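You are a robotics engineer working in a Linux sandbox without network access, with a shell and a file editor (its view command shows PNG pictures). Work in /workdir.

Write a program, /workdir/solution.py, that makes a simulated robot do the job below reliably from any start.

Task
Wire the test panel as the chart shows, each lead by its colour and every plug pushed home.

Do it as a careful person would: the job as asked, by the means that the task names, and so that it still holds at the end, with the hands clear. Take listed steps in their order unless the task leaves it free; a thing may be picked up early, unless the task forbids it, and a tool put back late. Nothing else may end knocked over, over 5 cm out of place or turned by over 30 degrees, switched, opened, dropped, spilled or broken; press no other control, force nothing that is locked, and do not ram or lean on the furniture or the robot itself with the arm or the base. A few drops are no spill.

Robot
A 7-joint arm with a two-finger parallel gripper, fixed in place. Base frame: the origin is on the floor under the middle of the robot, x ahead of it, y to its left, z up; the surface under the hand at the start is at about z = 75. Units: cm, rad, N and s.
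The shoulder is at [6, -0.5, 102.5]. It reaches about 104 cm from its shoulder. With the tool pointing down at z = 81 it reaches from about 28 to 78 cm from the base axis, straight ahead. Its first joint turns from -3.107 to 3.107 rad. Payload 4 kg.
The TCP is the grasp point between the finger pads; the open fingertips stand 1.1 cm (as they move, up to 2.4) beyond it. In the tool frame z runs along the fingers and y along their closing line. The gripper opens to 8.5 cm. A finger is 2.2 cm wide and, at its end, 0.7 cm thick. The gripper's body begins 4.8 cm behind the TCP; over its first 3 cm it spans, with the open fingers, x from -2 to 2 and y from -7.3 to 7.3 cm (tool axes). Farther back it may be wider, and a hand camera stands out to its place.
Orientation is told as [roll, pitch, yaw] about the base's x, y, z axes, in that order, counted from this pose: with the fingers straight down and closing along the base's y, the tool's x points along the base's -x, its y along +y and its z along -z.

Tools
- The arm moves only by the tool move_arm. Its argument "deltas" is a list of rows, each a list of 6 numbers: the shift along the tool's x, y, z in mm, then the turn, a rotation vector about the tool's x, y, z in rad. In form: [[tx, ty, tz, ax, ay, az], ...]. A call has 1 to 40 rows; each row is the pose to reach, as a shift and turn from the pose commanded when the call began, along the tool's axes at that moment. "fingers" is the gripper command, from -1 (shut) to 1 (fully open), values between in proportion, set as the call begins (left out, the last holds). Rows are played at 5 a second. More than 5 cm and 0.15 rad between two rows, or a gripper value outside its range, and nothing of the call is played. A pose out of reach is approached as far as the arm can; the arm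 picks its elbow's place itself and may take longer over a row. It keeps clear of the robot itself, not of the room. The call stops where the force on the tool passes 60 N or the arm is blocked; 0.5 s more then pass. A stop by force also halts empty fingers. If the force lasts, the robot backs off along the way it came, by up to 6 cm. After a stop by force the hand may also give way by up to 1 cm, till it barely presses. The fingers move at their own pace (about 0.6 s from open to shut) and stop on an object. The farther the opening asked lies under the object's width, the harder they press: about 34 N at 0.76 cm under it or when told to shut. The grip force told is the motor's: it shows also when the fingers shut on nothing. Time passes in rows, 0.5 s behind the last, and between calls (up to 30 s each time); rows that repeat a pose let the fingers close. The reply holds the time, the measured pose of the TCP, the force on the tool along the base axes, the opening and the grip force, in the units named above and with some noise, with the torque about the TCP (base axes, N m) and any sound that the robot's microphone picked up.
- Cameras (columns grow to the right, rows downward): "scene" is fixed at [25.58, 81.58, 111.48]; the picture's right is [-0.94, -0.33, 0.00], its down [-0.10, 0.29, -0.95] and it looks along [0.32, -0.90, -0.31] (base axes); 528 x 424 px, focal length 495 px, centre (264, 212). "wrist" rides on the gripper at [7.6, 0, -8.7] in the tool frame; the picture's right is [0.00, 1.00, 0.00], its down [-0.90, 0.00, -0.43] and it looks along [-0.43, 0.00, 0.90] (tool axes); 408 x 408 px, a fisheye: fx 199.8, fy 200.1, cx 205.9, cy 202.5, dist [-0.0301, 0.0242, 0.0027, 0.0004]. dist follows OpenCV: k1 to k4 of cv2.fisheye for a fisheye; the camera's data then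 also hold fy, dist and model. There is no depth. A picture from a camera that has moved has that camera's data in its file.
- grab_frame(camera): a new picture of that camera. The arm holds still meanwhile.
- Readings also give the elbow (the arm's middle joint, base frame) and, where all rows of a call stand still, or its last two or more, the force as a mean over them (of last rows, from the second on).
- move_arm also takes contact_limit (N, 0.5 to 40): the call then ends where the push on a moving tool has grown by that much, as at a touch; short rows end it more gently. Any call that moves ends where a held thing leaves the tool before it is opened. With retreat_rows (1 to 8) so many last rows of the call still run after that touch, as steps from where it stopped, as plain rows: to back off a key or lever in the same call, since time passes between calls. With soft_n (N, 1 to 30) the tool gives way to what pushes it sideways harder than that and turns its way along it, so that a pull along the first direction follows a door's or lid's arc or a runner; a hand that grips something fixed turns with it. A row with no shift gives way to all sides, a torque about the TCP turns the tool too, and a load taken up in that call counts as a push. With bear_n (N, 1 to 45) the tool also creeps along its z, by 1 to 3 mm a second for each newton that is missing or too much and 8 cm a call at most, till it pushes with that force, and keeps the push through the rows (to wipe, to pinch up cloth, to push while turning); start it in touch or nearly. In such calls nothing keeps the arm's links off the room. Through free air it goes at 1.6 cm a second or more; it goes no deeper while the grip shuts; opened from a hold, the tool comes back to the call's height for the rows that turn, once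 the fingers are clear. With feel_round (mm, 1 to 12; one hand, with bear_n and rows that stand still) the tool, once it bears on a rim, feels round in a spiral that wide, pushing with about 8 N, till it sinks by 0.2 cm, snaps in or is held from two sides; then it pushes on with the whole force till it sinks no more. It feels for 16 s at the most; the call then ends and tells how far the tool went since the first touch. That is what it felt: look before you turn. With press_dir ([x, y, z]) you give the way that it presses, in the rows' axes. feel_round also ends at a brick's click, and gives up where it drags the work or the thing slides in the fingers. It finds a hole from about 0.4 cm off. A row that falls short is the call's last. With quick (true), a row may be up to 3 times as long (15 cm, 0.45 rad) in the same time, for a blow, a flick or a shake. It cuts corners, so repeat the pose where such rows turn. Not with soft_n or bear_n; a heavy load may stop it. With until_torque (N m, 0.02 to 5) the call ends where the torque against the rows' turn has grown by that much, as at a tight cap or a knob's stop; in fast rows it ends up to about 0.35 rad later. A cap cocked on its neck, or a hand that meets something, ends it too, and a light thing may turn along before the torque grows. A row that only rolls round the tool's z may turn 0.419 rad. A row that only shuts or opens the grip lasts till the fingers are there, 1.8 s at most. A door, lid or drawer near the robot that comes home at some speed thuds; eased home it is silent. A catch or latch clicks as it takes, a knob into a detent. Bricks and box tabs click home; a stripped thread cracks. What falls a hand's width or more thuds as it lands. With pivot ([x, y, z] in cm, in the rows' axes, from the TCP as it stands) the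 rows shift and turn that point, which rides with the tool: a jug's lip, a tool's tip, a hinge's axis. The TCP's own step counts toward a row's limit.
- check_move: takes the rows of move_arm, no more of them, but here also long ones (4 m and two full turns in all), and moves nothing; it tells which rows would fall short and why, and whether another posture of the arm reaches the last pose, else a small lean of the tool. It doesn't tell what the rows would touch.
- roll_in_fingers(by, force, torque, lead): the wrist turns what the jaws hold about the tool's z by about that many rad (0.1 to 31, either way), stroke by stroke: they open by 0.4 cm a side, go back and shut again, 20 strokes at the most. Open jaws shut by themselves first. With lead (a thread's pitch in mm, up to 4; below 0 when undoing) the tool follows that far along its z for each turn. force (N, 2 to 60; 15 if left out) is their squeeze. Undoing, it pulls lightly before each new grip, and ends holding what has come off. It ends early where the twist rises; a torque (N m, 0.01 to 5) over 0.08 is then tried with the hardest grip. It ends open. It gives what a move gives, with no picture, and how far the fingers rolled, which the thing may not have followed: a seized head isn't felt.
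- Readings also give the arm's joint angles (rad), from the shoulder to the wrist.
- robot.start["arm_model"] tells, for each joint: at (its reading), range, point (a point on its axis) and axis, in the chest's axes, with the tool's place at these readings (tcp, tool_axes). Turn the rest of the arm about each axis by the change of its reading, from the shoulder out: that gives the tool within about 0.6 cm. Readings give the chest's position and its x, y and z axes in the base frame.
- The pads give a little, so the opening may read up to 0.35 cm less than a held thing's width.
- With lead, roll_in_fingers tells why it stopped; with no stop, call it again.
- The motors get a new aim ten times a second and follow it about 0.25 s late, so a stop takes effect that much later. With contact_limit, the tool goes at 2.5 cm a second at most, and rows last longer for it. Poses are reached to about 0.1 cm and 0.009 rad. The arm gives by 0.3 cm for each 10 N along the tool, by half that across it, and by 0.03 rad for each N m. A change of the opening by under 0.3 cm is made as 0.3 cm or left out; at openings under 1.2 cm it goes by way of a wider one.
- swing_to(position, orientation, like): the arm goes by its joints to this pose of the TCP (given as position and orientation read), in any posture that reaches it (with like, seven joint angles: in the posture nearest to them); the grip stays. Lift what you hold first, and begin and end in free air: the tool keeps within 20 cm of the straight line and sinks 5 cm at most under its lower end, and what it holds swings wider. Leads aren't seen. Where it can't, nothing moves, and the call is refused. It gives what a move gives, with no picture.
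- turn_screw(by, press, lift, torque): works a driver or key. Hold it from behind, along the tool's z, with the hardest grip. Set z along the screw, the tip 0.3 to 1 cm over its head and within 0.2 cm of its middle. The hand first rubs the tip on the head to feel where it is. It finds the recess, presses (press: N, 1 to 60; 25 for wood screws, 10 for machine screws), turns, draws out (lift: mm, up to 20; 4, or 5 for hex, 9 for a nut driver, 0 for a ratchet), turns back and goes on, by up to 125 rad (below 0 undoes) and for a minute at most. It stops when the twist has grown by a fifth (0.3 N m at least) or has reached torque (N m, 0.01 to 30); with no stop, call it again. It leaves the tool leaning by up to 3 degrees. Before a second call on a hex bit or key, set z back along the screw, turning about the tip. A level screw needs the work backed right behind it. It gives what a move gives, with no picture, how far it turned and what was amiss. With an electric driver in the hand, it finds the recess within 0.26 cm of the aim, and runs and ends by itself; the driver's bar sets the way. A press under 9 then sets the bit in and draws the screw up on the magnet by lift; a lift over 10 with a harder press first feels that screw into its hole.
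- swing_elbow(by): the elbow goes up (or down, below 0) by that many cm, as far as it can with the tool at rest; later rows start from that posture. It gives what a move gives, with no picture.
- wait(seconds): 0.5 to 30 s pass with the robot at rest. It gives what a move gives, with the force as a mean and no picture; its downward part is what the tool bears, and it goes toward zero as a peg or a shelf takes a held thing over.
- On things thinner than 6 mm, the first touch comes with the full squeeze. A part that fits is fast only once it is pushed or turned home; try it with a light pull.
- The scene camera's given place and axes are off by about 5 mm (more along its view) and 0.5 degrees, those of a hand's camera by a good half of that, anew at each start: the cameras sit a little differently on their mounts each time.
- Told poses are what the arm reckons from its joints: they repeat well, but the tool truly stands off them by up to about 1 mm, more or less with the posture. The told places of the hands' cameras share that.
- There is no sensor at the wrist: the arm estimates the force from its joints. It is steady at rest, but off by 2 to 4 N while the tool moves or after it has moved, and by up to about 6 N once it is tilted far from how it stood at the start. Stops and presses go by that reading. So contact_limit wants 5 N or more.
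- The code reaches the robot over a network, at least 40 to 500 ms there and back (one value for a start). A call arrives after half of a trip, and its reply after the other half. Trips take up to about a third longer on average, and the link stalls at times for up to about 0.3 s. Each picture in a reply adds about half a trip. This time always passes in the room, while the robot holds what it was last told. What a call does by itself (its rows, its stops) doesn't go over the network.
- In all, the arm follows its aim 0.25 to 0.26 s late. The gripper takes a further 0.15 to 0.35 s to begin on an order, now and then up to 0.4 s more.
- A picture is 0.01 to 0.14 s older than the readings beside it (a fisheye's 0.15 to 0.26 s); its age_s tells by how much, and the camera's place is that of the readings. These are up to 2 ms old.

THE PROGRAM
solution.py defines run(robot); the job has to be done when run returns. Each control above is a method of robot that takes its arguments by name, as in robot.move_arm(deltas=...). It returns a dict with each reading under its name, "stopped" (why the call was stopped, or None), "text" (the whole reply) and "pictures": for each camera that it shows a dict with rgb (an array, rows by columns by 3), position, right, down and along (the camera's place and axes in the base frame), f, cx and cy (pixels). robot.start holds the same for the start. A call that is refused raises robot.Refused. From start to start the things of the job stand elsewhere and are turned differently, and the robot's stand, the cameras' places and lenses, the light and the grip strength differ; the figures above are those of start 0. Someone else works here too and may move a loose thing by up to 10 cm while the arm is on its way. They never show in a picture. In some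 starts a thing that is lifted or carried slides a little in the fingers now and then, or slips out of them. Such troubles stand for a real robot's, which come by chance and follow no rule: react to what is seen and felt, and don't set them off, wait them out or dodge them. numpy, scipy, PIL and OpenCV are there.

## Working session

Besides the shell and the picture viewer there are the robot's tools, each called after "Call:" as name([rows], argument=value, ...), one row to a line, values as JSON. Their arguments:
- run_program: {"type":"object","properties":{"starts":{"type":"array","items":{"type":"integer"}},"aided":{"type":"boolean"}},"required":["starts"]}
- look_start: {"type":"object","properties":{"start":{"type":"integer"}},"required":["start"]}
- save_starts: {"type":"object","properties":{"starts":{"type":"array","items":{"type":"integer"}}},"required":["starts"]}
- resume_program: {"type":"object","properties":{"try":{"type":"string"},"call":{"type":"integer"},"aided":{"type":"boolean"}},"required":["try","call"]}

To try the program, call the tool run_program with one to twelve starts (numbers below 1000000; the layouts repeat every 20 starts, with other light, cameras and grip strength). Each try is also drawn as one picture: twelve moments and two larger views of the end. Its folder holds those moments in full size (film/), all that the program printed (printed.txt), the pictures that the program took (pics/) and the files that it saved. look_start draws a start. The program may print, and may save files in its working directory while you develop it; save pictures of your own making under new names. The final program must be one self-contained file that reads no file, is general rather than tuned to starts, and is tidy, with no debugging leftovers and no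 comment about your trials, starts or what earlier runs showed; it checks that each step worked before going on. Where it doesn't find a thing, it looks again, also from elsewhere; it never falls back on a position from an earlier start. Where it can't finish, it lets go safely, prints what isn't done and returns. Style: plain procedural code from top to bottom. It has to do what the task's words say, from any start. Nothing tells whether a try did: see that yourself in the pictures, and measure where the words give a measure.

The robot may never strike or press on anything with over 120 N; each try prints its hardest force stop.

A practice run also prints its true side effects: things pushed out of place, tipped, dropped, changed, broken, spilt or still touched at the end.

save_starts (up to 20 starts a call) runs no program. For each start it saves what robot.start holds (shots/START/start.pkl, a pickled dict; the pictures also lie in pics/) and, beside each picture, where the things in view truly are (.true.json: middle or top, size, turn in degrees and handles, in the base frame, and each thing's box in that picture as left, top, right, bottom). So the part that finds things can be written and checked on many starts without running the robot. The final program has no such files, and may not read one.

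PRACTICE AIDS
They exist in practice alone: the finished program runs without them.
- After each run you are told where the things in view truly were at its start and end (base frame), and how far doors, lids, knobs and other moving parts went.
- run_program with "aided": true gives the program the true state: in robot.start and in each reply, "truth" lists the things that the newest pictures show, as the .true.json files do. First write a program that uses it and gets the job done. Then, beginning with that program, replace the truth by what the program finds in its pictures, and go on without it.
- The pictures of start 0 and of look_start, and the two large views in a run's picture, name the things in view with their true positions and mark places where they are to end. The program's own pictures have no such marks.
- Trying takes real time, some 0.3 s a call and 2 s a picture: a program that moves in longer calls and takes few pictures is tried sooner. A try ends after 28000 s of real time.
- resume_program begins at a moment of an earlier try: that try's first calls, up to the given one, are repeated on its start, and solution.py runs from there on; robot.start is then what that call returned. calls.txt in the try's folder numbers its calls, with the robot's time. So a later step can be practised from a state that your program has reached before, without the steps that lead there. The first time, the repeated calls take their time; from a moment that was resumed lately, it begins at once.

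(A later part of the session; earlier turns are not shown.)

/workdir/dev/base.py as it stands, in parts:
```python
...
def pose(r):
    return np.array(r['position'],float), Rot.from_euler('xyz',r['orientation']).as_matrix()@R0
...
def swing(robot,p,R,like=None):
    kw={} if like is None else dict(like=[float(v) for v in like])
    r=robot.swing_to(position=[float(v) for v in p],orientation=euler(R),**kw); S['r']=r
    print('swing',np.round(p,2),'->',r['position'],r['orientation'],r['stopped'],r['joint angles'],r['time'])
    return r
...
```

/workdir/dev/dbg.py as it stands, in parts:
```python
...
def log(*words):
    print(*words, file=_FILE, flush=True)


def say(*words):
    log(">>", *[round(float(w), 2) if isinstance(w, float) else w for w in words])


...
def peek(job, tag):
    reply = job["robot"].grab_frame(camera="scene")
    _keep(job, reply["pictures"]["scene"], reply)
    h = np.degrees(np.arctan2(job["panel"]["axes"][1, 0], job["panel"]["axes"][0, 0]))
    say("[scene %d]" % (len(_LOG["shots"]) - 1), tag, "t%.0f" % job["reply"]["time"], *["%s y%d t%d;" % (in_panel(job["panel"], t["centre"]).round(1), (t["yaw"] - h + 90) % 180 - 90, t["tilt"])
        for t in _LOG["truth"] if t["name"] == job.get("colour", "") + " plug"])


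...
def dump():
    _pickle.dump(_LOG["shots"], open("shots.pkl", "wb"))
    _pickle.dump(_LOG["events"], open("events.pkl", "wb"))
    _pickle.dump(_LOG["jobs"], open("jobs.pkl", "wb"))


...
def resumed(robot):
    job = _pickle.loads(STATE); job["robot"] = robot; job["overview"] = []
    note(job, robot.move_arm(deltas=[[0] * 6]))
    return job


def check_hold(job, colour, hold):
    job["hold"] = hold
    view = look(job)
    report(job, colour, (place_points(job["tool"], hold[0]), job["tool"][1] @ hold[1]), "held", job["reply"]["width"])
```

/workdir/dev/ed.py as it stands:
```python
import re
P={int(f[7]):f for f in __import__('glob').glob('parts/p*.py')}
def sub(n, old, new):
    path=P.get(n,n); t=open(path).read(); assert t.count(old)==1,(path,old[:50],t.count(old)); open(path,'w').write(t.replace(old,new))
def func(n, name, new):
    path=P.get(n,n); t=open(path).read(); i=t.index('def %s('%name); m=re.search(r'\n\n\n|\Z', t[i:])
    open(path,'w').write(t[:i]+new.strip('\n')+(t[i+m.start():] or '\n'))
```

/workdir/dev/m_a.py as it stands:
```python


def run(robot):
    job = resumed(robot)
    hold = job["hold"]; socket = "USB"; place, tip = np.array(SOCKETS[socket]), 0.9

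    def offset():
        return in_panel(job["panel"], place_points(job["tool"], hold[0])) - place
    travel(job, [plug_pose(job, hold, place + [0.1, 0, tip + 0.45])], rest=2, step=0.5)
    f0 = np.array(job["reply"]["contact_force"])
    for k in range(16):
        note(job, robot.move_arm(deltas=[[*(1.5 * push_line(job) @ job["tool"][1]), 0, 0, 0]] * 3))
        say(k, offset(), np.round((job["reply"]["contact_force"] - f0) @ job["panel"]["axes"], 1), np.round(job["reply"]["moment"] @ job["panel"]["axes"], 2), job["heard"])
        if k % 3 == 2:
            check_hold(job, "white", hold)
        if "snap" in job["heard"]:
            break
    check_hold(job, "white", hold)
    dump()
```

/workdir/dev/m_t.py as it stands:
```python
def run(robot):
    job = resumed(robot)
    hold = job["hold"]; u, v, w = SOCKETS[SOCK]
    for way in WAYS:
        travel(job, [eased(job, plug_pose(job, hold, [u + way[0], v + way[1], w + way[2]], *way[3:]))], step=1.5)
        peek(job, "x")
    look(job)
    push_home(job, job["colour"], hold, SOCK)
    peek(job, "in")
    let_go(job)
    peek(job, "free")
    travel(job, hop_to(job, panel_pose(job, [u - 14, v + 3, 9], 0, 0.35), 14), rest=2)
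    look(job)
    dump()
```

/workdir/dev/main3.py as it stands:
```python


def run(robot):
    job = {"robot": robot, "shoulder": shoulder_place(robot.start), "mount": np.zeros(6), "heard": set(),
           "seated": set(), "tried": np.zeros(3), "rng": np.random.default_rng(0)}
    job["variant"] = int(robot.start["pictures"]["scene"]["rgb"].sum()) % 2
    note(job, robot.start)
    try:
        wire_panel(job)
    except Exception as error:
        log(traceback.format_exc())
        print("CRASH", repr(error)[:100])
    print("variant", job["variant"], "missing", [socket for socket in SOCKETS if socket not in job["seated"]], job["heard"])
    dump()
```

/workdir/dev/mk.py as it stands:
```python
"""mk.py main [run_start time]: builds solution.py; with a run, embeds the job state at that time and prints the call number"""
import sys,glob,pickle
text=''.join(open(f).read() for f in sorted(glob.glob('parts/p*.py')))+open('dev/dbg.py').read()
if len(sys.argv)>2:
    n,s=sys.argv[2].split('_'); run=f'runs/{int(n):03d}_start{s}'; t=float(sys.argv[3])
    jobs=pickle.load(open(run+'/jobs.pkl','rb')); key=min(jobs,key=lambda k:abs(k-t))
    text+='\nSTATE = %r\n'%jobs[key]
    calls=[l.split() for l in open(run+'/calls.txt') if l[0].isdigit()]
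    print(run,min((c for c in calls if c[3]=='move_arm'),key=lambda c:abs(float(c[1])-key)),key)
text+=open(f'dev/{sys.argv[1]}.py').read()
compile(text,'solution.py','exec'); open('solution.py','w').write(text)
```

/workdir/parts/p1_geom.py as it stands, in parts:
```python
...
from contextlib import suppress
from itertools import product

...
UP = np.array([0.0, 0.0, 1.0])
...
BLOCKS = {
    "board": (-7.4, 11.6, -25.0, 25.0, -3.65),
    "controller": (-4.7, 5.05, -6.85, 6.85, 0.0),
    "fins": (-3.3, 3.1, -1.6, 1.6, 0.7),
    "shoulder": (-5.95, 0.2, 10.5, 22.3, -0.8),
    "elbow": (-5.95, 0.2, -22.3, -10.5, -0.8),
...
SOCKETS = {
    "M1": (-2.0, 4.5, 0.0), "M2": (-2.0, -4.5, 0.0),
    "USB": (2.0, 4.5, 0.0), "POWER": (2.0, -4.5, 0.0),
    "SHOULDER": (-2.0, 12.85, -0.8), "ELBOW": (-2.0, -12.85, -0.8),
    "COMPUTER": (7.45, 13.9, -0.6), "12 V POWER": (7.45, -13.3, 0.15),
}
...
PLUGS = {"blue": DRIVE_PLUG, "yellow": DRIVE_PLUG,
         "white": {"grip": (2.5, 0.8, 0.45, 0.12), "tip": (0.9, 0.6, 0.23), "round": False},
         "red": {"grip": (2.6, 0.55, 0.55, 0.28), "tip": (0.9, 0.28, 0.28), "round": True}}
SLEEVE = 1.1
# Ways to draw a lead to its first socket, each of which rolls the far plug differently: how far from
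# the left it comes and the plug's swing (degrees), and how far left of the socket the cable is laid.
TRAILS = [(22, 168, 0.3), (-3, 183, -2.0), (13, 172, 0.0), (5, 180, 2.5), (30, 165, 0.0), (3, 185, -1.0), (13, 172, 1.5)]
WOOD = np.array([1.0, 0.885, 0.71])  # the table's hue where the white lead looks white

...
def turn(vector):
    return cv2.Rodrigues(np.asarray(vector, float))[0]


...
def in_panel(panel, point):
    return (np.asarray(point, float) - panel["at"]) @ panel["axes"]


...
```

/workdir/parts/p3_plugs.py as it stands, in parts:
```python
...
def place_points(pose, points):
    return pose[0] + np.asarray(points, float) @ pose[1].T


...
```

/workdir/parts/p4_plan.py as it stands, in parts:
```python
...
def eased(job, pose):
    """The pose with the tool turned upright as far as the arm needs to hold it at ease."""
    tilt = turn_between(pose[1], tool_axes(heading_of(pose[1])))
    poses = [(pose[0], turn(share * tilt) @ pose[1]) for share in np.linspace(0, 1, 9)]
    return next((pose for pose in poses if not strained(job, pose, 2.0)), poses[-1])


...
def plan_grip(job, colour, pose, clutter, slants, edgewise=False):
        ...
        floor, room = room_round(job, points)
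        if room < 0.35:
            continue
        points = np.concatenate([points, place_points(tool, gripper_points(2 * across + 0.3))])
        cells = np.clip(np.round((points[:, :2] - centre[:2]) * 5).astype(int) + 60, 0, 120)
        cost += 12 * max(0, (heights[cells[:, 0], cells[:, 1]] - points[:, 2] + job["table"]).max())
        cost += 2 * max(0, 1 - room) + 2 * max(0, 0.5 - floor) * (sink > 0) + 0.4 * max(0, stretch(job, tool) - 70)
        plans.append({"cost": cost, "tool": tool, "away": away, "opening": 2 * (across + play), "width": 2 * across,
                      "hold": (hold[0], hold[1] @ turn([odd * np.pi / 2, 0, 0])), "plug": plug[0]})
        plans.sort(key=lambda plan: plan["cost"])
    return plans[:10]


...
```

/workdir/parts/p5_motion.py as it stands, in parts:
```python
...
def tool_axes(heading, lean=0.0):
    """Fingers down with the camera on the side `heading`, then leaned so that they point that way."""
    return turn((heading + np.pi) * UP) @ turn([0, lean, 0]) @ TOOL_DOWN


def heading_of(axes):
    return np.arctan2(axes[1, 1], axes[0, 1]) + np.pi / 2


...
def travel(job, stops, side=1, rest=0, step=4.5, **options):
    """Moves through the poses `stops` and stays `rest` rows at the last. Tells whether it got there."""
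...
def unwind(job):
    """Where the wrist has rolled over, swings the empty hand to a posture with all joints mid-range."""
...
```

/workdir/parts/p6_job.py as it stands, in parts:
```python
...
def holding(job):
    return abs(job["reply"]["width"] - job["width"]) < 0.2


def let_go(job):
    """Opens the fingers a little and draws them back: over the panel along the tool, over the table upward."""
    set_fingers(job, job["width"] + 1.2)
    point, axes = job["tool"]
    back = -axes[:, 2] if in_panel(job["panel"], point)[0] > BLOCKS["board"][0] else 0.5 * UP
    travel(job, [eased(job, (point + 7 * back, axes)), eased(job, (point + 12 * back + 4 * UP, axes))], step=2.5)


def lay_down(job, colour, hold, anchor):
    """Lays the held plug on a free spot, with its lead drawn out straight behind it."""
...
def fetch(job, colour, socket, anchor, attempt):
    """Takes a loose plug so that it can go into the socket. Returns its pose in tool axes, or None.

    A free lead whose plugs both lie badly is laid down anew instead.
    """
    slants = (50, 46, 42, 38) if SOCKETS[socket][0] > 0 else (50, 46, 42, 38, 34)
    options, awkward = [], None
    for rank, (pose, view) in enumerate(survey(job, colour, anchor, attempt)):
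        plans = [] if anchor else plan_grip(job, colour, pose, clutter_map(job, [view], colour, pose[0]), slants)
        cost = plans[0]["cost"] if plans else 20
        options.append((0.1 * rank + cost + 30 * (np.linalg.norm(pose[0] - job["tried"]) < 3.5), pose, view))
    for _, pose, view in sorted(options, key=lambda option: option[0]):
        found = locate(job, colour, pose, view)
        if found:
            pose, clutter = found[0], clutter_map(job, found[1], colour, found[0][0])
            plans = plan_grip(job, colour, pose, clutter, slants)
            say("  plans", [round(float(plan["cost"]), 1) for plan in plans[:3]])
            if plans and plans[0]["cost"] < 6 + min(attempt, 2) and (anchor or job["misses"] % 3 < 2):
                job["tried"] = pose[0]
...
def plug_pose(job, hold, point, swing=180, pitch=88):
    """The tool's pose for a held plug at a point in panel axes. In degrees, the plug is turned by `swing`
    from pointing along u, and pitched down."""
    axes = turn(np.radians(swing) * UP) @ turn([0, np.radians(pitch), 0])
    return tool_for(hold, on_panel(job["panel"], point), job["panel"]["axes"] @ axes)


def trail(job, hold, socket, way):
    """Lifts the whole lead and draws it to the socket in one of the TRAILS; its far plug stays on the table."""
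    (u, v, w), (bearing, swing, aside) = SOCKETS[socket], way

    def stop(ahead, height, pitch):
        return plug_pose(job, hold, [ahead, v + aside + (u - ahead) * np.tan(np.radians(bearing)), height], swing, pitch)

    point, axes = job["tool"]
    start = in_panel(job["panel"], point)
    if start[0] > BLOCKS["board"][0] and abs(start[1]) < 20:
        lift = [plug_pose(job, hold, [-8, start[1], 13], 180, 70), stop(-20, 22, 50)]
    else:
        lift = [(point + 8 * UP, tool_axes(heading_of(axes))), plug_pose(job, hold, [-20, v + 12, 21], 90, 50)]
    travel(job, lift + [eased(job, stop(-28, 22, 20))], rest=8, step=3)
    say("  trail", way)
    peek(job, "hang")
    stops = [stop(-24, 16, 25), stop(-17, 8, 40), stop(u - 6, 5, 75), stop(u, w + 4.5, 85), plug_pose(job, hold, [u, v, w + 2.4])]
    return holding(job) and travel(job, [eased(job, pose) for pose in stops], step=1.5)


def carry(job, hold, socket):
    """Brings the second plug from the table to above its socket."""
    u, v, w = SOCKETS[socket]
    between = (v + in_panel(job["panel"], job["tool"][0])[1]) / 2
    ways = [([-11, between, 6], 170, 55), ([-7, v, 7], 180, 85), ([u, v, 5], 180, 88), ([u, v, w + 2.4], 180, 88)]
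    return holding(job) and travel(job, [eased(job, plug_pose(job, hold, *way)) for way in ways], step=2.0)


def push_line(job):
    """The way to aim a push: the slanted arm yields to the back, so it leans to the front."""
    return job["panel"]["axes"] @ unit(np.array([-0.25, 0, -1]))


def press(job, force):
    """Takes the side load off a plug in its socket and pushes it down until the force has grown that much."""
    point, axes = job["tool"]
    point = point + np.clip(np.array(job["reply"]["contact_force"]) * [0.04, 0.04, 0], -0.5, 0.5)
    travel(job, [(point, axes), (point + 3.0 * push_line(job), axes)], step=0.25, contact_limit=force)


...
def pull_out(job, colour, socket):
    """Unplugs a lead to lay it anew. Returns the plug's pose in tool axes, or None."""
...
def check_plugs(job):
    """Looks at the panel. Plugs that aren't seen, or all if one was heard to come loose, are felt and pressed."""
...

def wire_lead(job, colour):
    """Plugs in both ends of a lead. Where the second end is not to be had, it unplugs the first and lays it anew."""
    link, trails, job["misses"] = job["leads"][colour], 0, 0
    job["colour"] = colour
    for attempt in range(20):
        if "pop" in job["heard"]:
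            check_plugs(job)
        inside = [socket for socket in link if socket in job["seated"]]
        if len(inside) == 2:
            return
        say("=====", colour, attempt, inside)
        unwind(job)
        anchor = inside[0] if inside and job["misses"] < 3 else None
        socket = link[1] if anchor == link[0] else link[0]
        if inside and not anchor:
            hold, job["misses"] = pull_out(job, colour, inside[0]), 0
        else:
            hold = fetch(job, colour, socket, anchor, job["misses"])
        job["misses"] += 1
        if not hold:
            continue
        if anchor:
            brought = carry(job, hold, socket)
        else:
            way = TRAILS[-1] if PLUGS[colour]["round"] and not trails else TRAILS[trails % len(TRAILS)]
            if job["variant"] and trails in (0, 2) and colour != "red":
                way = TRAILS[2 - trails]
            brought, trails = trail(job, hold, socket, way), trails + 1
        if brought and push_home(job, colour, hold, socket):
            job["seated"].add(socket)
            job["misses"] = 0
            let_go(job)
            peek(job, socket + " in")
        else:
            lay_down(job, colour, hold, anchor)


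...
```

```bash
cd /workdir && grep ">>" runs/029_start9/log.txt | grep -v "shot" | cut -c1-200
```

```text
>> 0 [0.04 0.02 1.24] [0.4 1.8 0.3] [0.03 0.39 0.24] set()
>> 1 [-0.03  0.04  1.03] [0.4 2.4 1.1] [-0.04  0.43  0.13] set()
>> 2 [0.02 0.03 0.98] [0.8 2.9 1.5] [-0.13  0.24  0.02] set()
>>   held [2.1 4.5 2.3] rpy  err(d,w,n) [-0.09 -0.03  0.02] yaw 1.1 tilt -0.2 1.61
>> 3 [0.01 0.06 0.91] [1.9 3.2 3.8] [-0.2   0.09 -0.02] set()
>> 4 [0.01 0.05 0.91] [1.1 2.8 6.1] [-0.21  0.09 -0.03] set()
>> 5 [ 0.01 -0.01  0.8 ] [1.7 2.  5.7] [-0.16  0.13  0.13] set()
>>   held [2.  4.5 2.1] rpy  err(d,w,n) [0.   0.   0.03] yaw 1.0 tilt 0.4 1.61
>> 6 [ 0.01 -0.01  0.78] [2.9 2.3 7.2] [-0.2   0.2   0.06] set()
>> 7 [ 0.   -0.02  0.76] [2.  2.1 9.7] [-0.25  0.12 -0.01] set()
>> 8 [-0.   -0.01  0.63] [0.6 1.9 8.8] [-0.16 -0.2   0.05] set()
>>   held [2.  4.5 2. ] rpy  err(d,w,n) [-0.03  0.    0.05] yaw 1.0 tilt -0.0 1.61
>> 9 [-0.01 -0.01  0.62] [1.9 1.3 9.8] [-0.11 -0.21  0.11] set()
>> 10 [-0.01 -0.01  0.59] [ 0.9  1.3 10.9] [-0.14 -0.29  0.1 ] set()
>> 11 [ 0.   -0.01  0.56] [ 0.3  1.1 12.3] [-0.17 -0.3   0.08] set()
>>   held [2.  4.5 1.9] rpy  err(d,w,n) [-0.06  0.01  0.06] yaw 0.9 tilt -0.3 1.61
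>> 12 [-0.   -0.    0.53] [ 1.1  0.4 13.7] [-0.13 -0.38  0.17] set()
>> 13 [-0.02 -0.03  0.47] [ 1.4  1.2 15.3] [-0.12 -0.37  0.19] set()
>> 14 [-0.05 -0.01  0.03] [ 5.6  2.3 13. ] [-0.23  0.13  0.19] {'snap'}
>>   held [2.  4.5 1.4] rpy  err(d,w,n) [-0.04  0.    0.01] yaw -0.1 tilt -0.4 1.61
>>   held [2.  4.5 1.4] rpy  err(d,w,n) [-0.04  0.    0.01] yaw -0.1 tilt -0.4 1.61
```

```bash
cd /workdir && cat > dev/m_p.py <<'EOF'
def run(robot):
    job = resumed(robot)
    hold = job["hold"]; socket = SOCK; colour = job["colour"]; place, tip = np.array(SOCKETS[socket]), PLUGS[colour]["tip"][0]

    def offset():
        return in_panel(job["panel"], place_points(job["tool"], hold[0])) - place
    for du, dv in [(0.05, 0), (0.65, 0), (-0.55, 0), (0.05, 0.2), (0.05, -0.2), (0.25, 0), (-0.15, 0), (0.05, 0.4), (0.05, -0.4), (0.45, 0), (-0.35, 0)]:
        job["heard"].clear()
        for h in (0.7, 0.4):
            travel(job, [plug_pose(job, hold, place + [du, dv, tip + h])], rest=2, step=0.7)
        o0 = offset(); f0 = np.array(job["reply"]["contact_force"]); point, axes = job["tool"]
        travel(job, [(point + 0.3 * -UP, axes), (point + 0.3 * -UP + 3.0 * push_line(job), axes)], step=0.15, contact_limit=LIMIT)
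        say(du, dv, o0, offset(), np.round((job["reply"]["contact_force"] - f0) @ job["panel"]["axes"]), job["heard"], bool(job["reply"]["stopped"]))
        point, axes = job["tool"]
        if "snap" in job["heard"]:
            travel(job, [(point - 2.0 * push_line(job), axes)], step=0.25, contact_limit=35)
        travel(job, [(point + (tip + 0.6 - offset()[2]) * UP, axes)], step=0.5)
        check_hold(job, colour, hold)
    dump()
EOF
cat > dev/pp.sh <<'EOF'
#!/bin/bash
(echo; echo; echo "SOCK = '$3'"; echo "LIMIT = $4"; cat dev/m_p.py) > dev/m_a.py; python3 dev/mk.py m_a $1 $2
EOF
chmod +x dev/pp.sh; dev/pp.sh 25_9 74.0 USB 12; for k in "push POWER" "push M1" "push COMP" "push 12" "push SHOU"; do grep -a -B5 "$k" runs/025_start4/log.txt | grep -a "^   t\|push" | cut -c1-60 | head -5; done
```

```text
runs/025_start9 ['37', '74.0', 's', 'move_arm'] 74.0
   t213.9 [ 0.32 -4.52  4.5 ] [ 0.   -0.66  0.  ] F [2.6, -1
   t215.4 [ 0.39 -4.53  4.19] [-0.01 -0.66  0.01] F [3.2, -0
   t220.2 [ 0.   -4.43  2.84] [ 0.   -0.72  0.01] F [3.1, 0.
>>   push POWER 4 [-0.06  0.08  0.06] [ 3. -0.  1.] {'snap'}
   t365.4 [-3.67  4.42  4.87] [-0.   -0.66  0.01] F [3.0, -0
   t366.8 [-3.63  4.51  4.52] [-0.   -0.66  0.01] F [3.7, -1
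   t371.0 [-3.95  4.59  2.82] [ 0.01 -0.7   0.  ] F [4.4, -1
>>   push M1 4 [-0.04  0.11 -0.03] [ 4. -2.  2.] {'snap'} 4.
   t139.7 [ 5.6  13.94  3.92] [-0.   -0.66  0.01] F [3.0, -0
   t141.2 [ 5.66 13.88  3.65] [-0.   -0.66  0.01] F [2.0, -0
   t148.3 [ 5.52 13.95  2.15] [ 0.01 -0.71  0.  ] F [2.0, -0
>>   push COMPUTER 4 [ 0.13  0.09 -0.1 ] [ 2. -0.  2.] {'sna
   t272.2 [  5.7  -13.27   4.64] [ 0.   -0.66  0.  ] F [3.9,
   t273.5 [  5.77 -13.35   4.27] [-0.   -0.66  0.01] F [3.1,
   t285.9 [  5.25 -13.34   2.69] [ 0.   -0.72  0.01] F [4.2,
>>   push 12 V POWER 4 [-0.23 -0.03 -0.21] [ 4. -3.  2.] {'s
   t424.2 [-3.63 12.77  4.06] [ 0.   -0.66  0.01] F [3.1, -0
   t425.6 [-3.6  12.9   3.61] [-0.   -0.67  0.01] F [2.9, -0
   t430.2 [-3.76 13.    2.03] [ 0.01 -0.7  -0.  ] F [1.8, -0
>>   push SHOULDER 4 [0.09 0.17 0.  ] [ 2. -1.  1.] {'snap'}
```

Call:
resume_program(try="runs/025_start9", call=37, aided=true)

```text
start 9: the program ran to its end; ended at 149 s after 56 calls; force stops 0; side effects: white drive lead b is still touched; picture: runs/030_start9/film.png
truly, at the start (base frame, cm): blue lead middle [39.3, 1.8, 75.4]; blue plug middle [43.3, 16.1, 75.6], turned -15.0 degrees; blue plug middle [35.5, -12.5, 75.6], turned -15.0 degrees; yellow lead middle [47.6, 27.7, 75.4]; yellow plug middle [46.0, 42.4, 75.6], turned 6.0 degrees; yellow plug middle [49.3, 13.0, 75.6], turned 9.0 degrees; white lead middle [45.7, 6.5, 75.3]; white plug middle [49.9, 20.5, 75.4], turned -16.0 degrees; white plug middle [41.7, -7.6, 75.4], turned -16.0 degrees; red lead middle [55.6, 37.5, 75.3]; red plug middle [54.7, 52.2, 75.5], turned 3.0 degrees; red plug middle [56.4, 22.9, 75.5], turned 3.0 degrees
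truly, at the end (base frame, cm): blue lead middle [39.3, 1.8, 75.4]; blue plug middle [43.3, 16.1, 75.6], turned -15.0 degrees; blue plug middle [35.5, -12.5, 75.6], turned -15.0 degrees; yellow lead middle [46.0, 28.5, 75.4]; yellow plug middle [46.0, 43.4, 75.6], turned -8.0 degrees; yellow plug middle [47.6, 13.8, 75.6], turned 7.0 degrees; white lead middle [66.2, 23.8, 80.3]; white plug middle [54.5, 27.1, 75.7], turned -107.0 degrees; white plug middle [68.2, 21.3, 82.2], turned -90.0 degrees; red lead middle [55.7, 37.5, 75.3]; red plug middle [56.5, 22.8, 75.6], turned 0.0 degrees; wiring chart middle [88.4, 25.8, 88.3], turned -91.0 degrees; hub cap middle [68.3, 61.3, 75.8], turned 90.0 degrees
```

```bash
cd /workdir && cat > dev/pl.sh <<'EOF'
#!/bin/bash
r=$(ls -d runs/* | tail -1); grep -a ">>" $r/log.txt | grep -av "shot" | sed 's/>>   held .*err(d,w,n)/   err/; s/set()//' | paste - - | cut -c1-170
EOF
chmod +x dev/pl.sh; dev/pl.sh
```

```text
>> 0.05 0 [0.05 0.03 1.33] [ 0.05 -0.03  0.56] [ 4. -0.  1.]  True	   err [-0.04 -0.01  0.02] yaw 1.4 tilt 0.2 1.61
>> 0.65 0 [ 0.72 -0.09  1.35] [ 0.63 -0.03  1.  ] [ 3. -1.  0.]  True	   err [-0.    0.    0.01] yaw 0.2 tilt 0.1 1.61
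>> -0.55 0 [-0.55  0.05  1.27] [-0.59  0.09  0.98] [-1. -1.  1.]  True	   err [-0.06 -0.    0.  ] yaw 0.3 tilt -0.3 1.61
>> 0.05 0.2 [0.09 0.13 1.3 ] [0.03 0.17 0.99] [ 3.  1. -1.]  True	   err [ 0.02 -0.06  0.08] yaw 0.3 tilt -0.1 1.61
>> 0.05 -0.2 [ 0.   -0.29  1.29] [ 0.01 -0.16  0.99] [ 1. -0.  1.]  True	   err [-0.06 -0.01  0.03] yaw 0.2 tilt 0.3 1.61
>> 0.25 0 [ 0.28 -0.01  1.32] [ 0.12 -0.    0.55] [-0. -1.  0.]  True	   err [-0.03  0.01  0.08] yaw 0.1 tilt -2.3 1.61
>> -0.15 0 [-0.12  0.05  1.34] [-0.14 -0.03  1.  ] [0. 0. 1.]  True	   err [-0.04  0.    0.03] yaw 0.4 tilt -2.1 1.61
>> 0.05 0.4 [0.05 0.33 1.36] [0.03 0.35 0.98] [-2. -2.  0.]  True	   err [-0.09 -0.03  0.06] yaw 0.7 tilt -2.0 1.61
>> 0.05 -0.4 [-0.03 -0.41  1.33] [-0.08 -0.38  0.99] [-0. -2.  2.]  True	   err [-0.02 -0.03  0.07] yaw 0.2 tilt -1.9 1.61
>> 0.45 0 [0.46 0.05 1.35] [0.42 0.09 0.98] [ 1. -0.  1.]  True	   err [-0.02 -0.07  0.06] yaw 0.2 tilt -2.0 1.61
>> -0.35 0 [-0.32  0.    1.33] [-0.38  0.01  0.98] [-0.  1.  1.]  True	   err [-0.03 -0.04  0.07] yaw 0.1 tilt -2.0 1.61
```

```bash
cd /workdir && dev/pp.sh 25_4 215.4 POWER 12; python3 dev/mk.py m_a 25_4 366.8;  dev/pp.sh 25_4 215.4 POWER 12
```

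```text
runs/025_start4 ['94', '215.4', 's', 'move_arm'] 215.4
runs/025_start4 ['155', '366.8', 's', 'move_arm'] 366.8
runs/025_start4 ['94', '215.4', 's', 'move_arm'] 215.4
```

Call:
resume_program(try="runs/025_start4", call=94, aided=true)

```text
start 4: the program ran to its end; ended at 300 s after 56 calls; force stops 0; side effects: red drive lead a is still touched; picture: runs/031_start4/film.png
truly, at the start (base frame, cm): blue lead middle [40.5, 0.6, 75.4]; blue plug middle [45.6, 14.5, 75.6], turned -28.0 degrees; blue plug middle [37.0, -13.8, 75.6], turned -14.0 degrees; yellow lead middle [44.9, 17.4, 75.3]; yellow plug middle [47.7, 31.9, 75.6], turned -11.0 degrees; yellow plug middle [41.9, 2.8, 75.6], turned -12.0 degrees; white lead middle [53.8, -7.7, 75.3]; white plug middle [54.6, 6.9, 75.4], turned -3.0 degrees; white plug middle [53.1, -22.3, 75.4], turned -3.0 degrees; red lead middle [57.5, 24.4, 75.3]; red plug middle [57.0, 39.0, 75.5], turned 2.0 degrees; red plug middle [57.9, 9.7, 75.5], turned 2.0 degrees
truly, at the end (base frame, cm): blue lead middle [40.5, 0.6, 75.4]; blue plug middle [45.6, 14.4, 75.6], turned -29.0 degrees; blue plug middle [37.0, -13.8, 75.6], turned -14.0 degrees; yellow lead middle [44.9, 17.4, 75.3]; yellow plug middle [47.7, 31.9, 75.6], turned -11.0 degrees; yellow plug middle [41.9, 2.8, 75.6], turned -12.0 degrees; white lead middle [73.9, 13.7, 84.3]; white plug middle [68.6, 11.2, 81.0], turned 90.0 degrees; white plug middle [74.1, 20.7, 80.2], turned 90.0 degrees; red lead middle [65.0, 4.9, 81.3]; red plug middle [68.4, 2.2, 82.2], turned 90.0 degrees; red plug middle [52.9, 8.2, 76.0], turned 79.0 degrees; wiring chart middle [89.3, 8.1, 88.3], turned -89.0 degrees
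```

```bash
cd /workdir && dev/pl.sh; dev/pp.sh 25_4 366.8 M1 12
```

```text
>> 0.05 0 [ 0.07 -0.04  1.28] [0.06 0.05 0.58] [-0.  0.  1.]  True	   err [-0.1  -0.04 -0.02] yaw 0.4 tilt -3.1 1.09
>> 0.65 0 [0.64 0.1  1.36] [0.58 0.03 1.01] [ 1. -0.  0.]  True	   err [-0.13 -0.04 -0.03] yaw 0.5 tilt -3.0 1.09
>> -0.55 0 [-0.57 -0.06  1.28] [-0.62 -0.    1.  ] [ 1. -1. -1.]  True	   err [-0.04 -0.06 -0.01] yaw 0.5 tilt -3.2 1.09
>> 0.05 0.2 [0.07 0.22 1.25] [0.04 0.08 0.54] [-3. -2. -0.]  True	   err [-0.04 -0.14  0.01] yaw 0.1 tilt -3.2 1.09
>> 0.05 -0.2 [ 0.04 -0.18  1.27] [0.05 0.06 0.53] [ 2.  3. -0.]  True	   err [-0.07 -0.03 -0.01] yaw 0.3 tilt -2.9 1.09
>> 0.25 0 [ 0.27 -0.01  1.31] [0.1  0.05 0.96] [-4.  3.  2.]  True	   err [-0.1  -0.02 -0.02] yaw 0.1 tilt -4.2 1.09
>> -0.15 0 [-0.14  0.01  1.23] [0.   0.06 0.53] [ 2. -1.  0.]  True	   err [-0.03 -0.11 -0.  ] yaw -0.4 tilt -2.3 1.09
>> 0.05 0.4 [0.05 0.41 1.29] [0.05 0.36 0.98] [-0.  0.  2.]  True	   err [-0.06 -0.04 -0.01] yaw 0.5 tilt -2.7 1.09
>> 0.05 -0.4 [ 0.1  -0.45  1.28] [ 0.   -0.36  1.  ] [ 0.  0. -0.]  True	   err [-0.12 -0.04  0.05] yaw 0.1 tilt -2.9 1.09
>> 0.45 0 [ 0.52 -0.01  1.25] [0.51 0.01 0.97] [1. 0. 1.]  True	   err [-0.12 -0.09  0.04] yaw 0.2 tilt -3.1 1.09
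>> -0.35 0 [-0.36 -0.04  1.32] [-0.45 -0.01  1.  ] [0. 1. 0.]  True	   err [-0.12 -0.11  0.02] yaw 0.2 tilt -3.1 1.09
runs/025_start4 ['155', '366.8', 's', 'move_arm'] 366.8
```

Call:
resume_program(try="runs/025_start4", call=155, aided=true)

```text
start 4: the program ran to its end; ended at 449 s after 56 calls; force stops 0; side effects: blue drive lead b is still touched; picture: runs/032_start4/film.png
truly, at the start (base frame, cm): blue lead middle [40.5, 0.6, 75.4]; blue plug middle [45.6, 14.5, 75.6], turned -28.0 degrees; blue plug middle [37.0, -13.8, 75.6], turned -14.0 degrees; yellow lead middle [44.9, 17.4, 75.3]; yellow plug middle [47.7, 31.9, 75.6], turned -11.0 degrees; yellow plug middle [41.9, 2.8, 75.6], turned -12.0 degrees; white lead middle [53.8, -7.7, 75.3]; white plug middle [54.6, 6.9, 75.4], turned -3.0 degrees; white plug middle [53.1, -22.3, 75.4], turned -3.0 degrees; red lead middle [57.5, 24.4, 75.3]; red plug middle [57.0, 39.0, 75.5], turned 2.0 degrees; red plug middle [57.9, 9.7, 75.5], turned 2.0 degrees
truly, at the end (base frame, cm): blue lead middle [61.6, 11.1, 81.1]; blue plug middle [49.7, 13.5, 75.7], turned -106.0 degrees; blue plug middle [64.4, 11.1, 82.5], turned -90.0 degrees; yellow lead middle [44.9, 17.4, 75.4]; yellow plug middle [47.7, 31.9, 75.6], turned -11.0 degrees; yellow plug middle [41.9, 2.8, 75.6], turned -12.0 degrees; white lead middle [73.9, 13.7, 84.3]; white plug middle [68.6, 11.2, 81.0], turned 90.0 degrees; white plug middle [74.1, 20.7, 80.2], turned 90.0 degrees; red lead middle [71.7, -0.6, 83.7]; red plug middle [68.6, 2.3, 80.8], turned 91.0 degrees; red plug middle [74.0, -6.6, 80.9], turned 90.0 degrees; wiring chart middle [89.3, 8.1, 88.3], turned -89.0 degrees; hub cap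 middle [68.3, 51.3, 75.8], turned 90.0 degrees
```

```bash
cd /workdir && dev/pl.sh
```

```text
>> 0.05 0 [ 0.13 -0.01  1.59] [-0.01  0.08  0.49] [ 0. -1.  1.]  True	   err [-0.   -0.03  0.03] yaw 0.5 tilt -0.8 1.51
>> 0.65 0 [0.69 0.02 1.61] [0.68 0.01 1.28] [-1.  0. -2.]  True	   err [-0.08 -0.06  0.03] yaw 0.4 tilt -0.4 1.51
>> -0.55 0 [-0.51 -0.03  1.6 ] [-0.6  -0.07  1.29] [-0.  1.  1.]  True	   err [-0.07 -0.13  0.01] yaw 0.9 tilt -1.1 1.51
>> 0.05 0.2 [0.1  0.24 1.53] [0.03 0.23 1.3 ] [ 0. -1. -0.]  True	   err [-0.03 -0.07  0.06] yaw 0.6 tilt -0.7 1.51
>> 0.05 -0.2 [ 0.03 -0.26  1.55] [ 0.01 -0.23  1.31] [-0. -0.  0.]  True	   err [ 0.03 -0.13  0.03] yaw 0.1 tilt -0.8 1.51
>> 0.25 0 [ 0.3  -0.02  1.59] [0.22 0.03 1.2 ] [ 2. -1. -0.]  True	   err [-0.03 -0.1   0.07] yaw 0.1 tilt -0.9 1.48
>> -0.15 0 [-0.16  0.02  1.57] [-0.11  0.1   0.47] [1. 1. 0.]  True	   err [-0.08 -0.1   0.01] yaw 0.4 tilt 1.1 1.48
>> 0.05 0.4 [0.03 0.45 1.58] [-0.04  0.38  1.28] [ 2. -2.  1.]  True	   err [-0.01 -0.08  0.07] yaw 0.4 tilt 1.0 1.48
>> 0.05 -0.4 [ 0.08 -0.43  1.62] [ 0.06 -0.42  1.27] [ 0. -1.  1.]  True	   err [-0.05 -0.05  0.02] yaw 0.3 tilt 0.7 1.48
>> 0.45 0 [0.44 0.03 1.61] [0.44 0.05 1.29] [0. 0. 0.]  True	   err [-0.04 -0.11  0.1 ] yaw 0.8 tilt 0.5 1.48
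>> -0.35 0 [-0.36  0.    1.64] [-0.35  0.09  1.12] [ 1.  4. -2.]  True	   err [ 0.02 -0.12  0.13] yaw 0.3 tilt -0.7 1.48
```

```bash
cd /workdir && python3 dev/sm.py 25 15; grep -a -n "lay down" runs/025_start15/log.txt | head -3; awk '/===== red 1 /,/===== red 2 /' runs/025_start15/log.txt | cut -c1-260 | tail -22; python3 dev/pf.py 25 1 4 6 7 12 14 15 2 5 9 | cut -c1-220
```

```text
15 
  WHI: #5a d3-T13/0.0-LOST; #13a T-3/-2.0-IN; #22b (-14,2)r-1p24h184-FAIL2; #30b (-15,5)r0p11h188-IN; 
  RED: ok; #46b (-14,0)r78p11h159-NOWAY; #52b (-9,-15)r9p39h276-noplan; #54b PULL-IN; #57b (-9,-8)r16p26h246-noplan; #59b PULL-IN; #62b (-10,-4)r7p-6h223-noplan; #64b PULL-IN; #67b (-10,-4)r12p28h239-d3-FAIL2; #74b (-13,-5)r3p0h137-nofit; #76b (-13,-5)r1p-3h138-nofit; #79b PULL-IN; #82b (-10,-3)r-5p32h126-nofit; #84b (-9,-3)r-6p6h141-nofit; #86b (-10,-3)r-5p35h121-nofit; #88b PULL-IN; #91b (-11,-8)r7p1h184-noplan; #94b PULL-IN; #97b (-10,-4)r8p-2h145-nofit; #100b (-10,-4)r9p-4h145-nofit; 
  BLU: #103a T13/0.0-IN; #112b (-16,8)r-7p11h174-IN; 
  YEL: #119a T13/0.0-IN; #128b (-17,-9)r0p11h170-IN;
48:>>   lay down None 0.0
139:>>   lay down [-14.77   5.25  -0.19] 1.6
255:>>   lay down [-17.99  -4.82  -0.88] 1.12
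   t402.7 [-13.74  -0.61   1.38] [ 0.24  0.6  -0.18] F [0.4, -0.2, -2.6] w 2.39 q [-0.29  1.27 -0.72  0.81  0.26  1.7   2.68] el 115.18  
>> [shot 50]
>>   confirm 0.99 0.07 [-0.09 -0.08 -0.02]
   t404.2 [-13.    -0.33  -0.56] [ 0.25  0.6  -0.18] F [0.1, -0.9, -1.2] w 2.39 q [-0.27  1.32 -0.72  0.76  0.27  1.7   2.7 ] el 113.38  
   t406.1 [-12.85  -0.2   -1.47] [ 0.24  0.6  -0.18] F [0.1, -0.9, -1.2] w 2.39 q [-0.26  1.33 -0.71  0.76  0.28  1.69  2.7 ] el 112.79  
   t407.5 [-12.84  -0.2   -1.46] [ 0.25  0.6  -0.18] F [0.1, -0.7, -1.3] w 2.0 q [-0.26  1.33 -0.71  0.76  0.28  1.69  2.7 ] el 112.79  
   t409.0 [-12.84  -0.2   -1.46] [ 0.25  0.6  -0.18] F [-0.1, -0.9, -1.2] w 1.6 q [-0.26  1.33 -0.71  0.76  0.28  1.69  2.7 ] el 112.79  
   t411.0 [-12.84  -0.21  -1.46] [ 0.24  0.6  -0.18] F [0.1, -0.9, -1.3] w 1.12 q [-0.26  1.33 -0.71  0.76  0.28  1.69  2.7 ] el 112.79  
>>   gripped 1.12 short [-0.    0.03  0.03]
   t412.5 [-13.38  -0.53   3.44] [ 0.25  0.6  -0.18] F [0.4, 0.5, -1.5] w 1.12 q [-0.28  1.25 -0.73  0.78  0.25  1.74  2.68] el 116.0  
>> [shot 51]
>>   held [-14.1   0.2   1.3] rpy [ 78.  10. 159.] err(d,w,n) [-0.04 -0.03 -0.  ] yaw 10.1 tilt 1.5 1.12
   t417.4 [-11.4   -4.95   6.02] [ 0.42 -0.07 -2.84] F [2.9, 1.5, -2.1] w 1.12 q [ 0.67  0.86  0.73  1.48 -0.12  0.96  0.24] el 129.7  
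   t420.5 [-11.    -6.91   6.86] [ 0.53 -0.31  2.4 ] F [0.2, -1.5, -1.2] w 1.12 q [ 0.13  1.27  0.27  0.41 -0.05  2.05 -0.63] el 114.79  
>>   lay down [-17.99  -4.82  -0.88] 1.12
   t421.5 [-11.12  -6.94   7.87] [ 0.52 -0.31  2.4 ] F [-0.4, -2.3, -0.8] w 1.12 q [ 0.13  1.25  0.27  0.42 -0.05  2.05 -0.63] el 115.7  
   t422.3 [-11.37  -6.86   7.79] [ 0.52 -0.31  2.37] F [-0.6, -1.1, -1.4] w 1.12 q [ 0.11  1.24  0.21  0.44 -0.01  2.05 -0.67] el 115.99  
   t423.4 [-11.76  -6.78   7.45] [ 0.53 -0.31  2.31] F [-0.4, -1.6, -0.5] w 1.12 q [ 0.08  1.24  0.08  0.45  0.06  2.04 -0.76] el 116.21  
   t425.4 [-11.81  -6.85   7.43] [ 0.53 -0.31  2.31] F [-0.5, -1.9, -0.6] w 2.32 q [ 0.08  1.24  0.08  0.46  0.06  2.04 -0.76] el 116.31  
   t427.1 [-11.79  -6.85  17.4 ] [ 0.32 -0.21  2.4 ] F [0.5, -0.9, -1.6] w 2.32 q [ 0.06  0.93  0.05  0.71  0.05  1.88 -0.73] el 127.71  
>> [scene 52] laid down t427 [ -9.  -14.3  -3.7] y-18 t90; [ 1.9 -4.5  1.6] y70 t4;
>> ===== red 2 ['POWER']
1 #13 USB FAIL grip e ['-0.49', '0.06', '-0.05'] pre e [-0.47  0.04 -0.1 ] ('0.8', '-8.0', '1.6') end ['0.28', '-0.42', '0.85'] fit ['-0.05', '-0.03', '-0.1'] ('0.7', '-3.5')
1 #42 COMPUTER FAIL grip e ['0.01', '-0.', '-0.11'] pre e [-0.02  0.02 -0.12] ('-0.1', '-2.7', '1.6') end ['-0.45', '0.03', '0.37'] fit ['-0.01', '0.', '-0.13'] ('0.4', '-2.9')
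4 #86 ELBOW IN2 grip e ['-0.08', '-0.08', '-0.08'] pre e [ 0.02 -0.11 -0.14] ('0.2', '-1.1', '1.48') end ['0.07', '-0.15', '1.24'] fit  
6 #20 COMPUTER FAIL grip e ['0.3', '-0.06', '-0.15'] pre e [ 0.21 -0.11 -0.03] ('0.1', '-3.0', '1.6') end ['-0.89', '-0.38', '0.81'] fit ['0.18', '-0.1', '-0.08'] ('0.9', '-3.2')
6 #30 COMPUTER FAIL grip e ['0.11', '-0.11', '-0.02'] pre e [ 0.18 -0.06 -0.02] ('0.2', '-3.1', '1.6') end ['-0.81', '0.1', '0.84'] fit ['0.13', '-0.16', '-0.02'] ('0.3', '-2.6')
6 #72 SHOULDER FAIL grip e ['0.12', '-0.07', '-0.12'] pre e [ 0.07 -0.09 -0.03] ('0.4', '-3.1', '1.48') end ['-0.6', '-0.65', '1.24'] fit ['0.06', '-0.1', '-0.12'] ('0.1', '0.4')
6 #113 ELBOW IN2 grip e ['-0.02', '-0.1', '0.16'] pre e [ 0.01 -0.09  0.12] ('0.1', '-1.0', '1.48') end ['-0.26', '0.54', '1.31'] fit  
7 #59 ELBOW FAIL grip e ['-0.22', '-0.04', '0.11'] pre e [-0.23 -0.06  0.06] ('0.9', '-0.7', '1.5') end ['0.17', '1.23', '1.39'] fit ['-0.1', '-0.15', '-0.16'] ('0.6', '-2.5')
12 #73 ELBOW FAIL grip e ['-0.14', '0.', '0.'] pre e [-0.23 -0.05  0.02] ('0.0', '-12.1', '1.47') end ['-0.56', '0.27', '1.35'] fit ['-0.09', '0.', '-0.29'] ('1.2', '-2.8')
14 #72 ELBOW IN2 grip e ['-0.04', '-0.05', '0.09'] pre e [-0.04 -0.02  0.13] ('0.1', '-0.1', '1.48') end ['-0.75', '0.74', '1.33'] fit  
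14 #79 ELBOW IN2 grip e ['-0.12', '-0.05', '0.11'] pre e [ 0.04 -0.03  0.01] ('0.0', '-1.9', '1.48') end ['-0.82', '-0.46', '1.31'] fit  
15 #28 COMPUTER FAIL grip e ['0.03', '0.03', '0.02'] pre e [ 0.02 -0.04 -0.02] ('0.3', '-9.7', '1.6') end ['-0.01', '-0.61', '0.53'] fit ['0.11', '-0.09', '0.'] ('-0.5', '-3.7')
15 #72 12 V POWER FAIL grip e ['0.62', '-0.02', '0.12'] pre e [0.67 0.02 0.17] ('-88.0', '-144.7', '1.12') end ['0.18', '0.55', '-0.12'] fit ['0.73', '-0.15', '0.17'] ('9.8', '-28.2')
2 #79 ELBOW IN2 grip e ['-0.18', '0.', '0.03'] pre e [-0.21 -0.08 -0.01] ('0.2', '-2.3', '1.51') end ['-0.04', '-0.27', '1.34'] fit  
9 #13 USB FAIL grip e ['-0.03', '0.02', '-0.'] pre e [-0.04  0.02  0.07] ('1.1', '-1.1', '1.61') end ['-0.5', '0.', '0.46'] fit ['-0.06', '-0.04', '-0.04'] ('0.6', '-3.2')
9 #105 M1 FAIL grip e ['-0.09', '0.03', '-0.2'] pre e [-0.13  0.01 -0.2 ] ('0.2', '-9.6', '1.5') end ['0.4', '-0.58', '1.16'] fit ['-0.03', '-0.1', '-0.14'] ('-4.6', '-7.3')
75 ok: mean [-0.07 -0.03 -0.01 -0.98 -1.75] sd [ 0.08  0.05  0.09 17.72  1.9 ] max [ 0.26  0.15  0.27 89.    7.7 ]
```

```bash
cd /workdir && cp -r parts parts_v25 && cat > /tmp/e.py <<'EOF'
import sys; sys.path.insert(0,'dev')
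from ed import *
sub(4,'''"hold": (hold[0], hold[1] @ turn([odd * np.pi / 2, 0, 0])), "plug": plug[0]})''','''"hold": (hold[0], hold[1] @ turn([odd * edgewise * np.pi / 2, 0, 0])), "plug": plug[0]})''')
sub(1,'''"SHOULDER": (-2.0, 12.85, -0.8), "ELBOW": (-2.0, -12.85, -0.8),
    "COMPUTER": (7.45, 13.9, -0.6), "12 V POWER": (7.45, -13.3, 0.15),''','''"SHOULDER": (-2.0, 12.9, -0.8), "ELBOW": (-2.0, -12.9, -0.8),
    "COMPUTER": (7.52, 13.9, -0.6), "12 V POWER": (7.45, -13.4, 0.15),''')
sub(1,'''# Ways to draw a lead to its first socket, each of which rolls the far plug differently: how far from
# the left it comes and the plug's swing (degrees), and how far left of the socket the cable is laid.
TRAILS = [(22, 168, 0.3), (-3, 183, -2.0), (13, 172, 0.0), (5, 180, 2.5), (30, 165, 0.0), (3, 185, -1.0), (13, 172, 1.5)]
''','''# Ways to draw a lead to its first socket, each of which rolls the far plug differently: how far in front
# and to the left of the socket it hangs, how far left it is laid half way and at the end, and the plug's swing.
TRAILS = {
    "USB": [(30, 7, 4.4, 0, 172), (30, -3.5, -3, -2, 183), (24, 9, 8, 2, 165), (27, 4, 4, 2.5, 180), (25, -2, -3, -2, 188)],
    "POWER": [(30, 8.4, 5.9, 1.5, 172), (30, 7, 4.4, 0, 172), (30, -3.5, -3, -2, 183)],
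    "M1": [(26, 6, 3.5, 0, 172), (20, 9.5, 9, 2, 165), (26, -3.4, -2.8, -2, 183), (21, 2, 3, 2, 175), (20, -4, -5, -2, 192)],
    "ELBOW": [(20, 9.5, 9, 2, 165), (20, 15, 10, 2, 165), (21, 3, 4, 2, 175), (20, -4, -5, -2, 192), (26, -3.4, -2.8, -2, 183)],
}
''')
func(6,'trail','''
def trail(job, hold, socket, way):
    """Lifts the whole lead and draws it to the socket in one of the TRAILS; its far plug stays on the table."""
    (u, v, w), (ahead, left, midway, aside, swing) = SOCKETS[socket], way
    point, axes = job["tool"]
    start = in_panel(job["panel"], point)
    stops = [plug_pose(job, hold, [u - share * ahead, v + np.interp(share, [0, 0.58, 1], [aside, midway, left]), height], swing, pitch)
             for share, height, pitch in ((0.7, 22, 50), (1, 22, 20), (0.86, 15.5, 25), (0.58, 8.5, 40), (0.23, 5, 73), (0, w + 4.5, 85))]
    if start[0] > BLOCKS["board"][0] and abs(start[1]) < 20:
        lift = [plug_pose(job, hold, [-8, start[1], 13], 180, 70), stops[0]]
    else:
        lift = [(point + 8 * UP, tool_axes(heading_of(axes))), plug_pose(job, hold, [-20, v + 12, 21], 90, 50)]
    travel(job, lift + [eased(job, stops[1])], rest=8, step=3)
    say("  trail", way)
    peek(job, "hang")
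    stops = stops[2:] + [plug_pose(job, hold, [u, v, w + 2.4])]
    return holding(job) and travel(job, [eased(job, pose) for pose in stops], step=1.5)
''')
func(6,'push_home','''
def prod(job, colour, hold, socket, shift):
    """Sets the plug down that far beside the socket's middle and bears on it lightly.

    Returns where its tip then is, counted from the socket.
    """
    place = np.array(SOCKETS[socket]) + [0, 0, PLUGS[colour]["tip"][0]]
    above = plug_pose(job, hold, place + [*shift, 0.45])
    point, axes = job["tool"]
    travel(job, [(point + max(0, above[0][2] + 0.3 - point[2]) * UP, axes), (above[0] + 0.3 * UP, above[1])], rest=1, step=0.5)
    travel(job, [above], rest=2)
    point, axes = job["tool"][0] - 0.35 * UP, job["tool"][1]
    travel(job, [(point, axes), (point + 2.5 * push_line(job), axes)], step=0.15, contact_limit=12)
    return in_panel(job["panel"], place_points(job["tool"], hold[0])) - place


def push_home(job, colour, hold, socket):
    """Prods for the hole, at the likeliest place first, and pushes the plug in. Tells whether it clicked."""
    check_hold(job, colour, hold)
    job["heard"].discard("snap")
    shifts = np.mgrid[-0.7:0.71:0.04, -0.6:0.61:0.04].reshape(2, -1).T
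    chance = np.exp(-0.5 * ((shifts / [0.2, 0.14]) ** 2).sum(1))
    catch = np.exp(-(((shifts[:, None] - shifts) / 0.11) ** 4).sum(2))
    rim, pushes = min(prod(job, colour, hold, socket, [0.55, 0.3])[2], 0.6), 0
    say("  rim", rim)
    for count in range(30):
        shift = shifts[(catch @ chance).argmax()]
        tip = prod(job, colour, hold, socket, shift)
        say("  prod", shift, tip)
        if not holding(job) or np.linalg.norm(tip[:2] - shift) > 0.6 or pushes == 3:
            break
        if tip[2] < rim - 0.27:
            pushes += 1
            for force in (24, 32):
                press(job, force)
                say("  push", socket, count, force, in_panel(job["panel"], place_points(job["tool"], hold[0])) - SOCKETS[socket], job["heard"])
                if "snap" in job["heard"]:
                    return True
            rim = prod(job, colour, hold, socket, [0.55, 0.3])[2]
        chance *= 1 - 0.9 * np.exp(-(((shifts - tip[:2]) / 0.11) ** 4).sum(1))
        chance *= 1 - 0.3 * np.exp(-(((shifts - shift) / 0.11) ** 4).sum(1))
    check_hold(job, colour, hold)
    return False
''')
func(6,'wire_lead','''
def wire_lead(job, colour):
    """Plugs in both ends of a lead. Where the second end is not to be had, it unplugs the first and lays it anew."""
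    link, job["misses"], job["laid"] = job["leads"][colour], 0, None
    ways = cycle(TRAILS[link[0]])
    job["colour"] = colour
    for attempt in range(20):
        if "pop" in job["heard"]:
            check_plugs(job)
        inside = [socket for socket in link if socket in job["seated"]]
        if len(inside) == 2:
            return
        say("=====", colour, attempt, inside)
        unwind(job)
        anchor = inside[0] if inside and job["misses"] < 3 else None
        socket = link[1] if anchor == link[0] else link[0]
        if inside and not anchor:
            hold, job["misses"] = pull_out(job, colour, inside[0]), 0
        else:
            hold = fetch(job, colour, socket, anchor, job["misses"])
        job["misses"] += 1
        if not hold:
            continue
        for _ in range(1 if anchor else 2):
            brought = holding(job) and (carry(job, hold, socket) if anchor else trail(job, hold, socket, next(ways)))
            if brought and push_home(job, colour, hold, socket):
                job["seated"].add(socket)
                job["misses"] = 0
                let_go(job)
                peek(job, socket + " in")
                break
        else:
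            lay_down(job, colour, hold, anchor)
''')
sub(1,'from itertools import product','from itertools import cycle, product')
sub(6,'''    let_go(job)
    peek(job, "laid down")''','''        job["laid"] = job["tool"][0]
    let_go(job)
    peek(job, "laid down")''')
sub(6,'''        options.append((0.1 * rank + cost + 30 * (np.linalg.norm(pose[0] - job["tried"]) < 3.5), pose, view))''','''        if job["laid"] is not None and np.linalg.norm(pose[0] - job["laid"]) < 7:
            cost -= 20
        options.append((0.1 * rank + cost + 30 * (np.linalg.norm(pose[0] - job["tried"]) < 3.5), pose, view))''')
EOF
python3 /tmp/e.py && sed -i '/job\["variant"\] =/d; s/print("variant", job\["variant"\], /print(/' dev/main3.py && python3 - <<'EOF'
import re
t=open('/workdir/dev/sm.py').read()
t=t.replace("""tr=re.search(r'trail \\((\\S+), \\S+, (\\S+)\\)',p)
        if tr and c!='red': w.append('T%s/%s'%(tr[1],tr[2]))
        n=len(re.findall(r'>>   push ',p))
        if re.search(r' in t\\d',p): w.append('IN'+('2' if n>1 else ''))
        elif n: w.append('FAIL%d'%n)""","""for tr in re.findall(r'trail \\((\\S+), (\\S+),',p): w.append('T%s/%s'%tr)
        n=len(re.findall(r'>>   prod ',p)); m=len(re.findall(r'>>   push ',p))
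        if re.search(r' in t\\d',p): w.append('IN'+(str(n) if n>1 else '')+'!'*(m-1))
        elif n: w.append('FAIL%d'%n+'!'*m)""")
open('/workdir/dev/sm.py','w').write(t)
EOF
grep -c prod dev/sm.py; python3 dev/mk.py main3
```

```text
1
```

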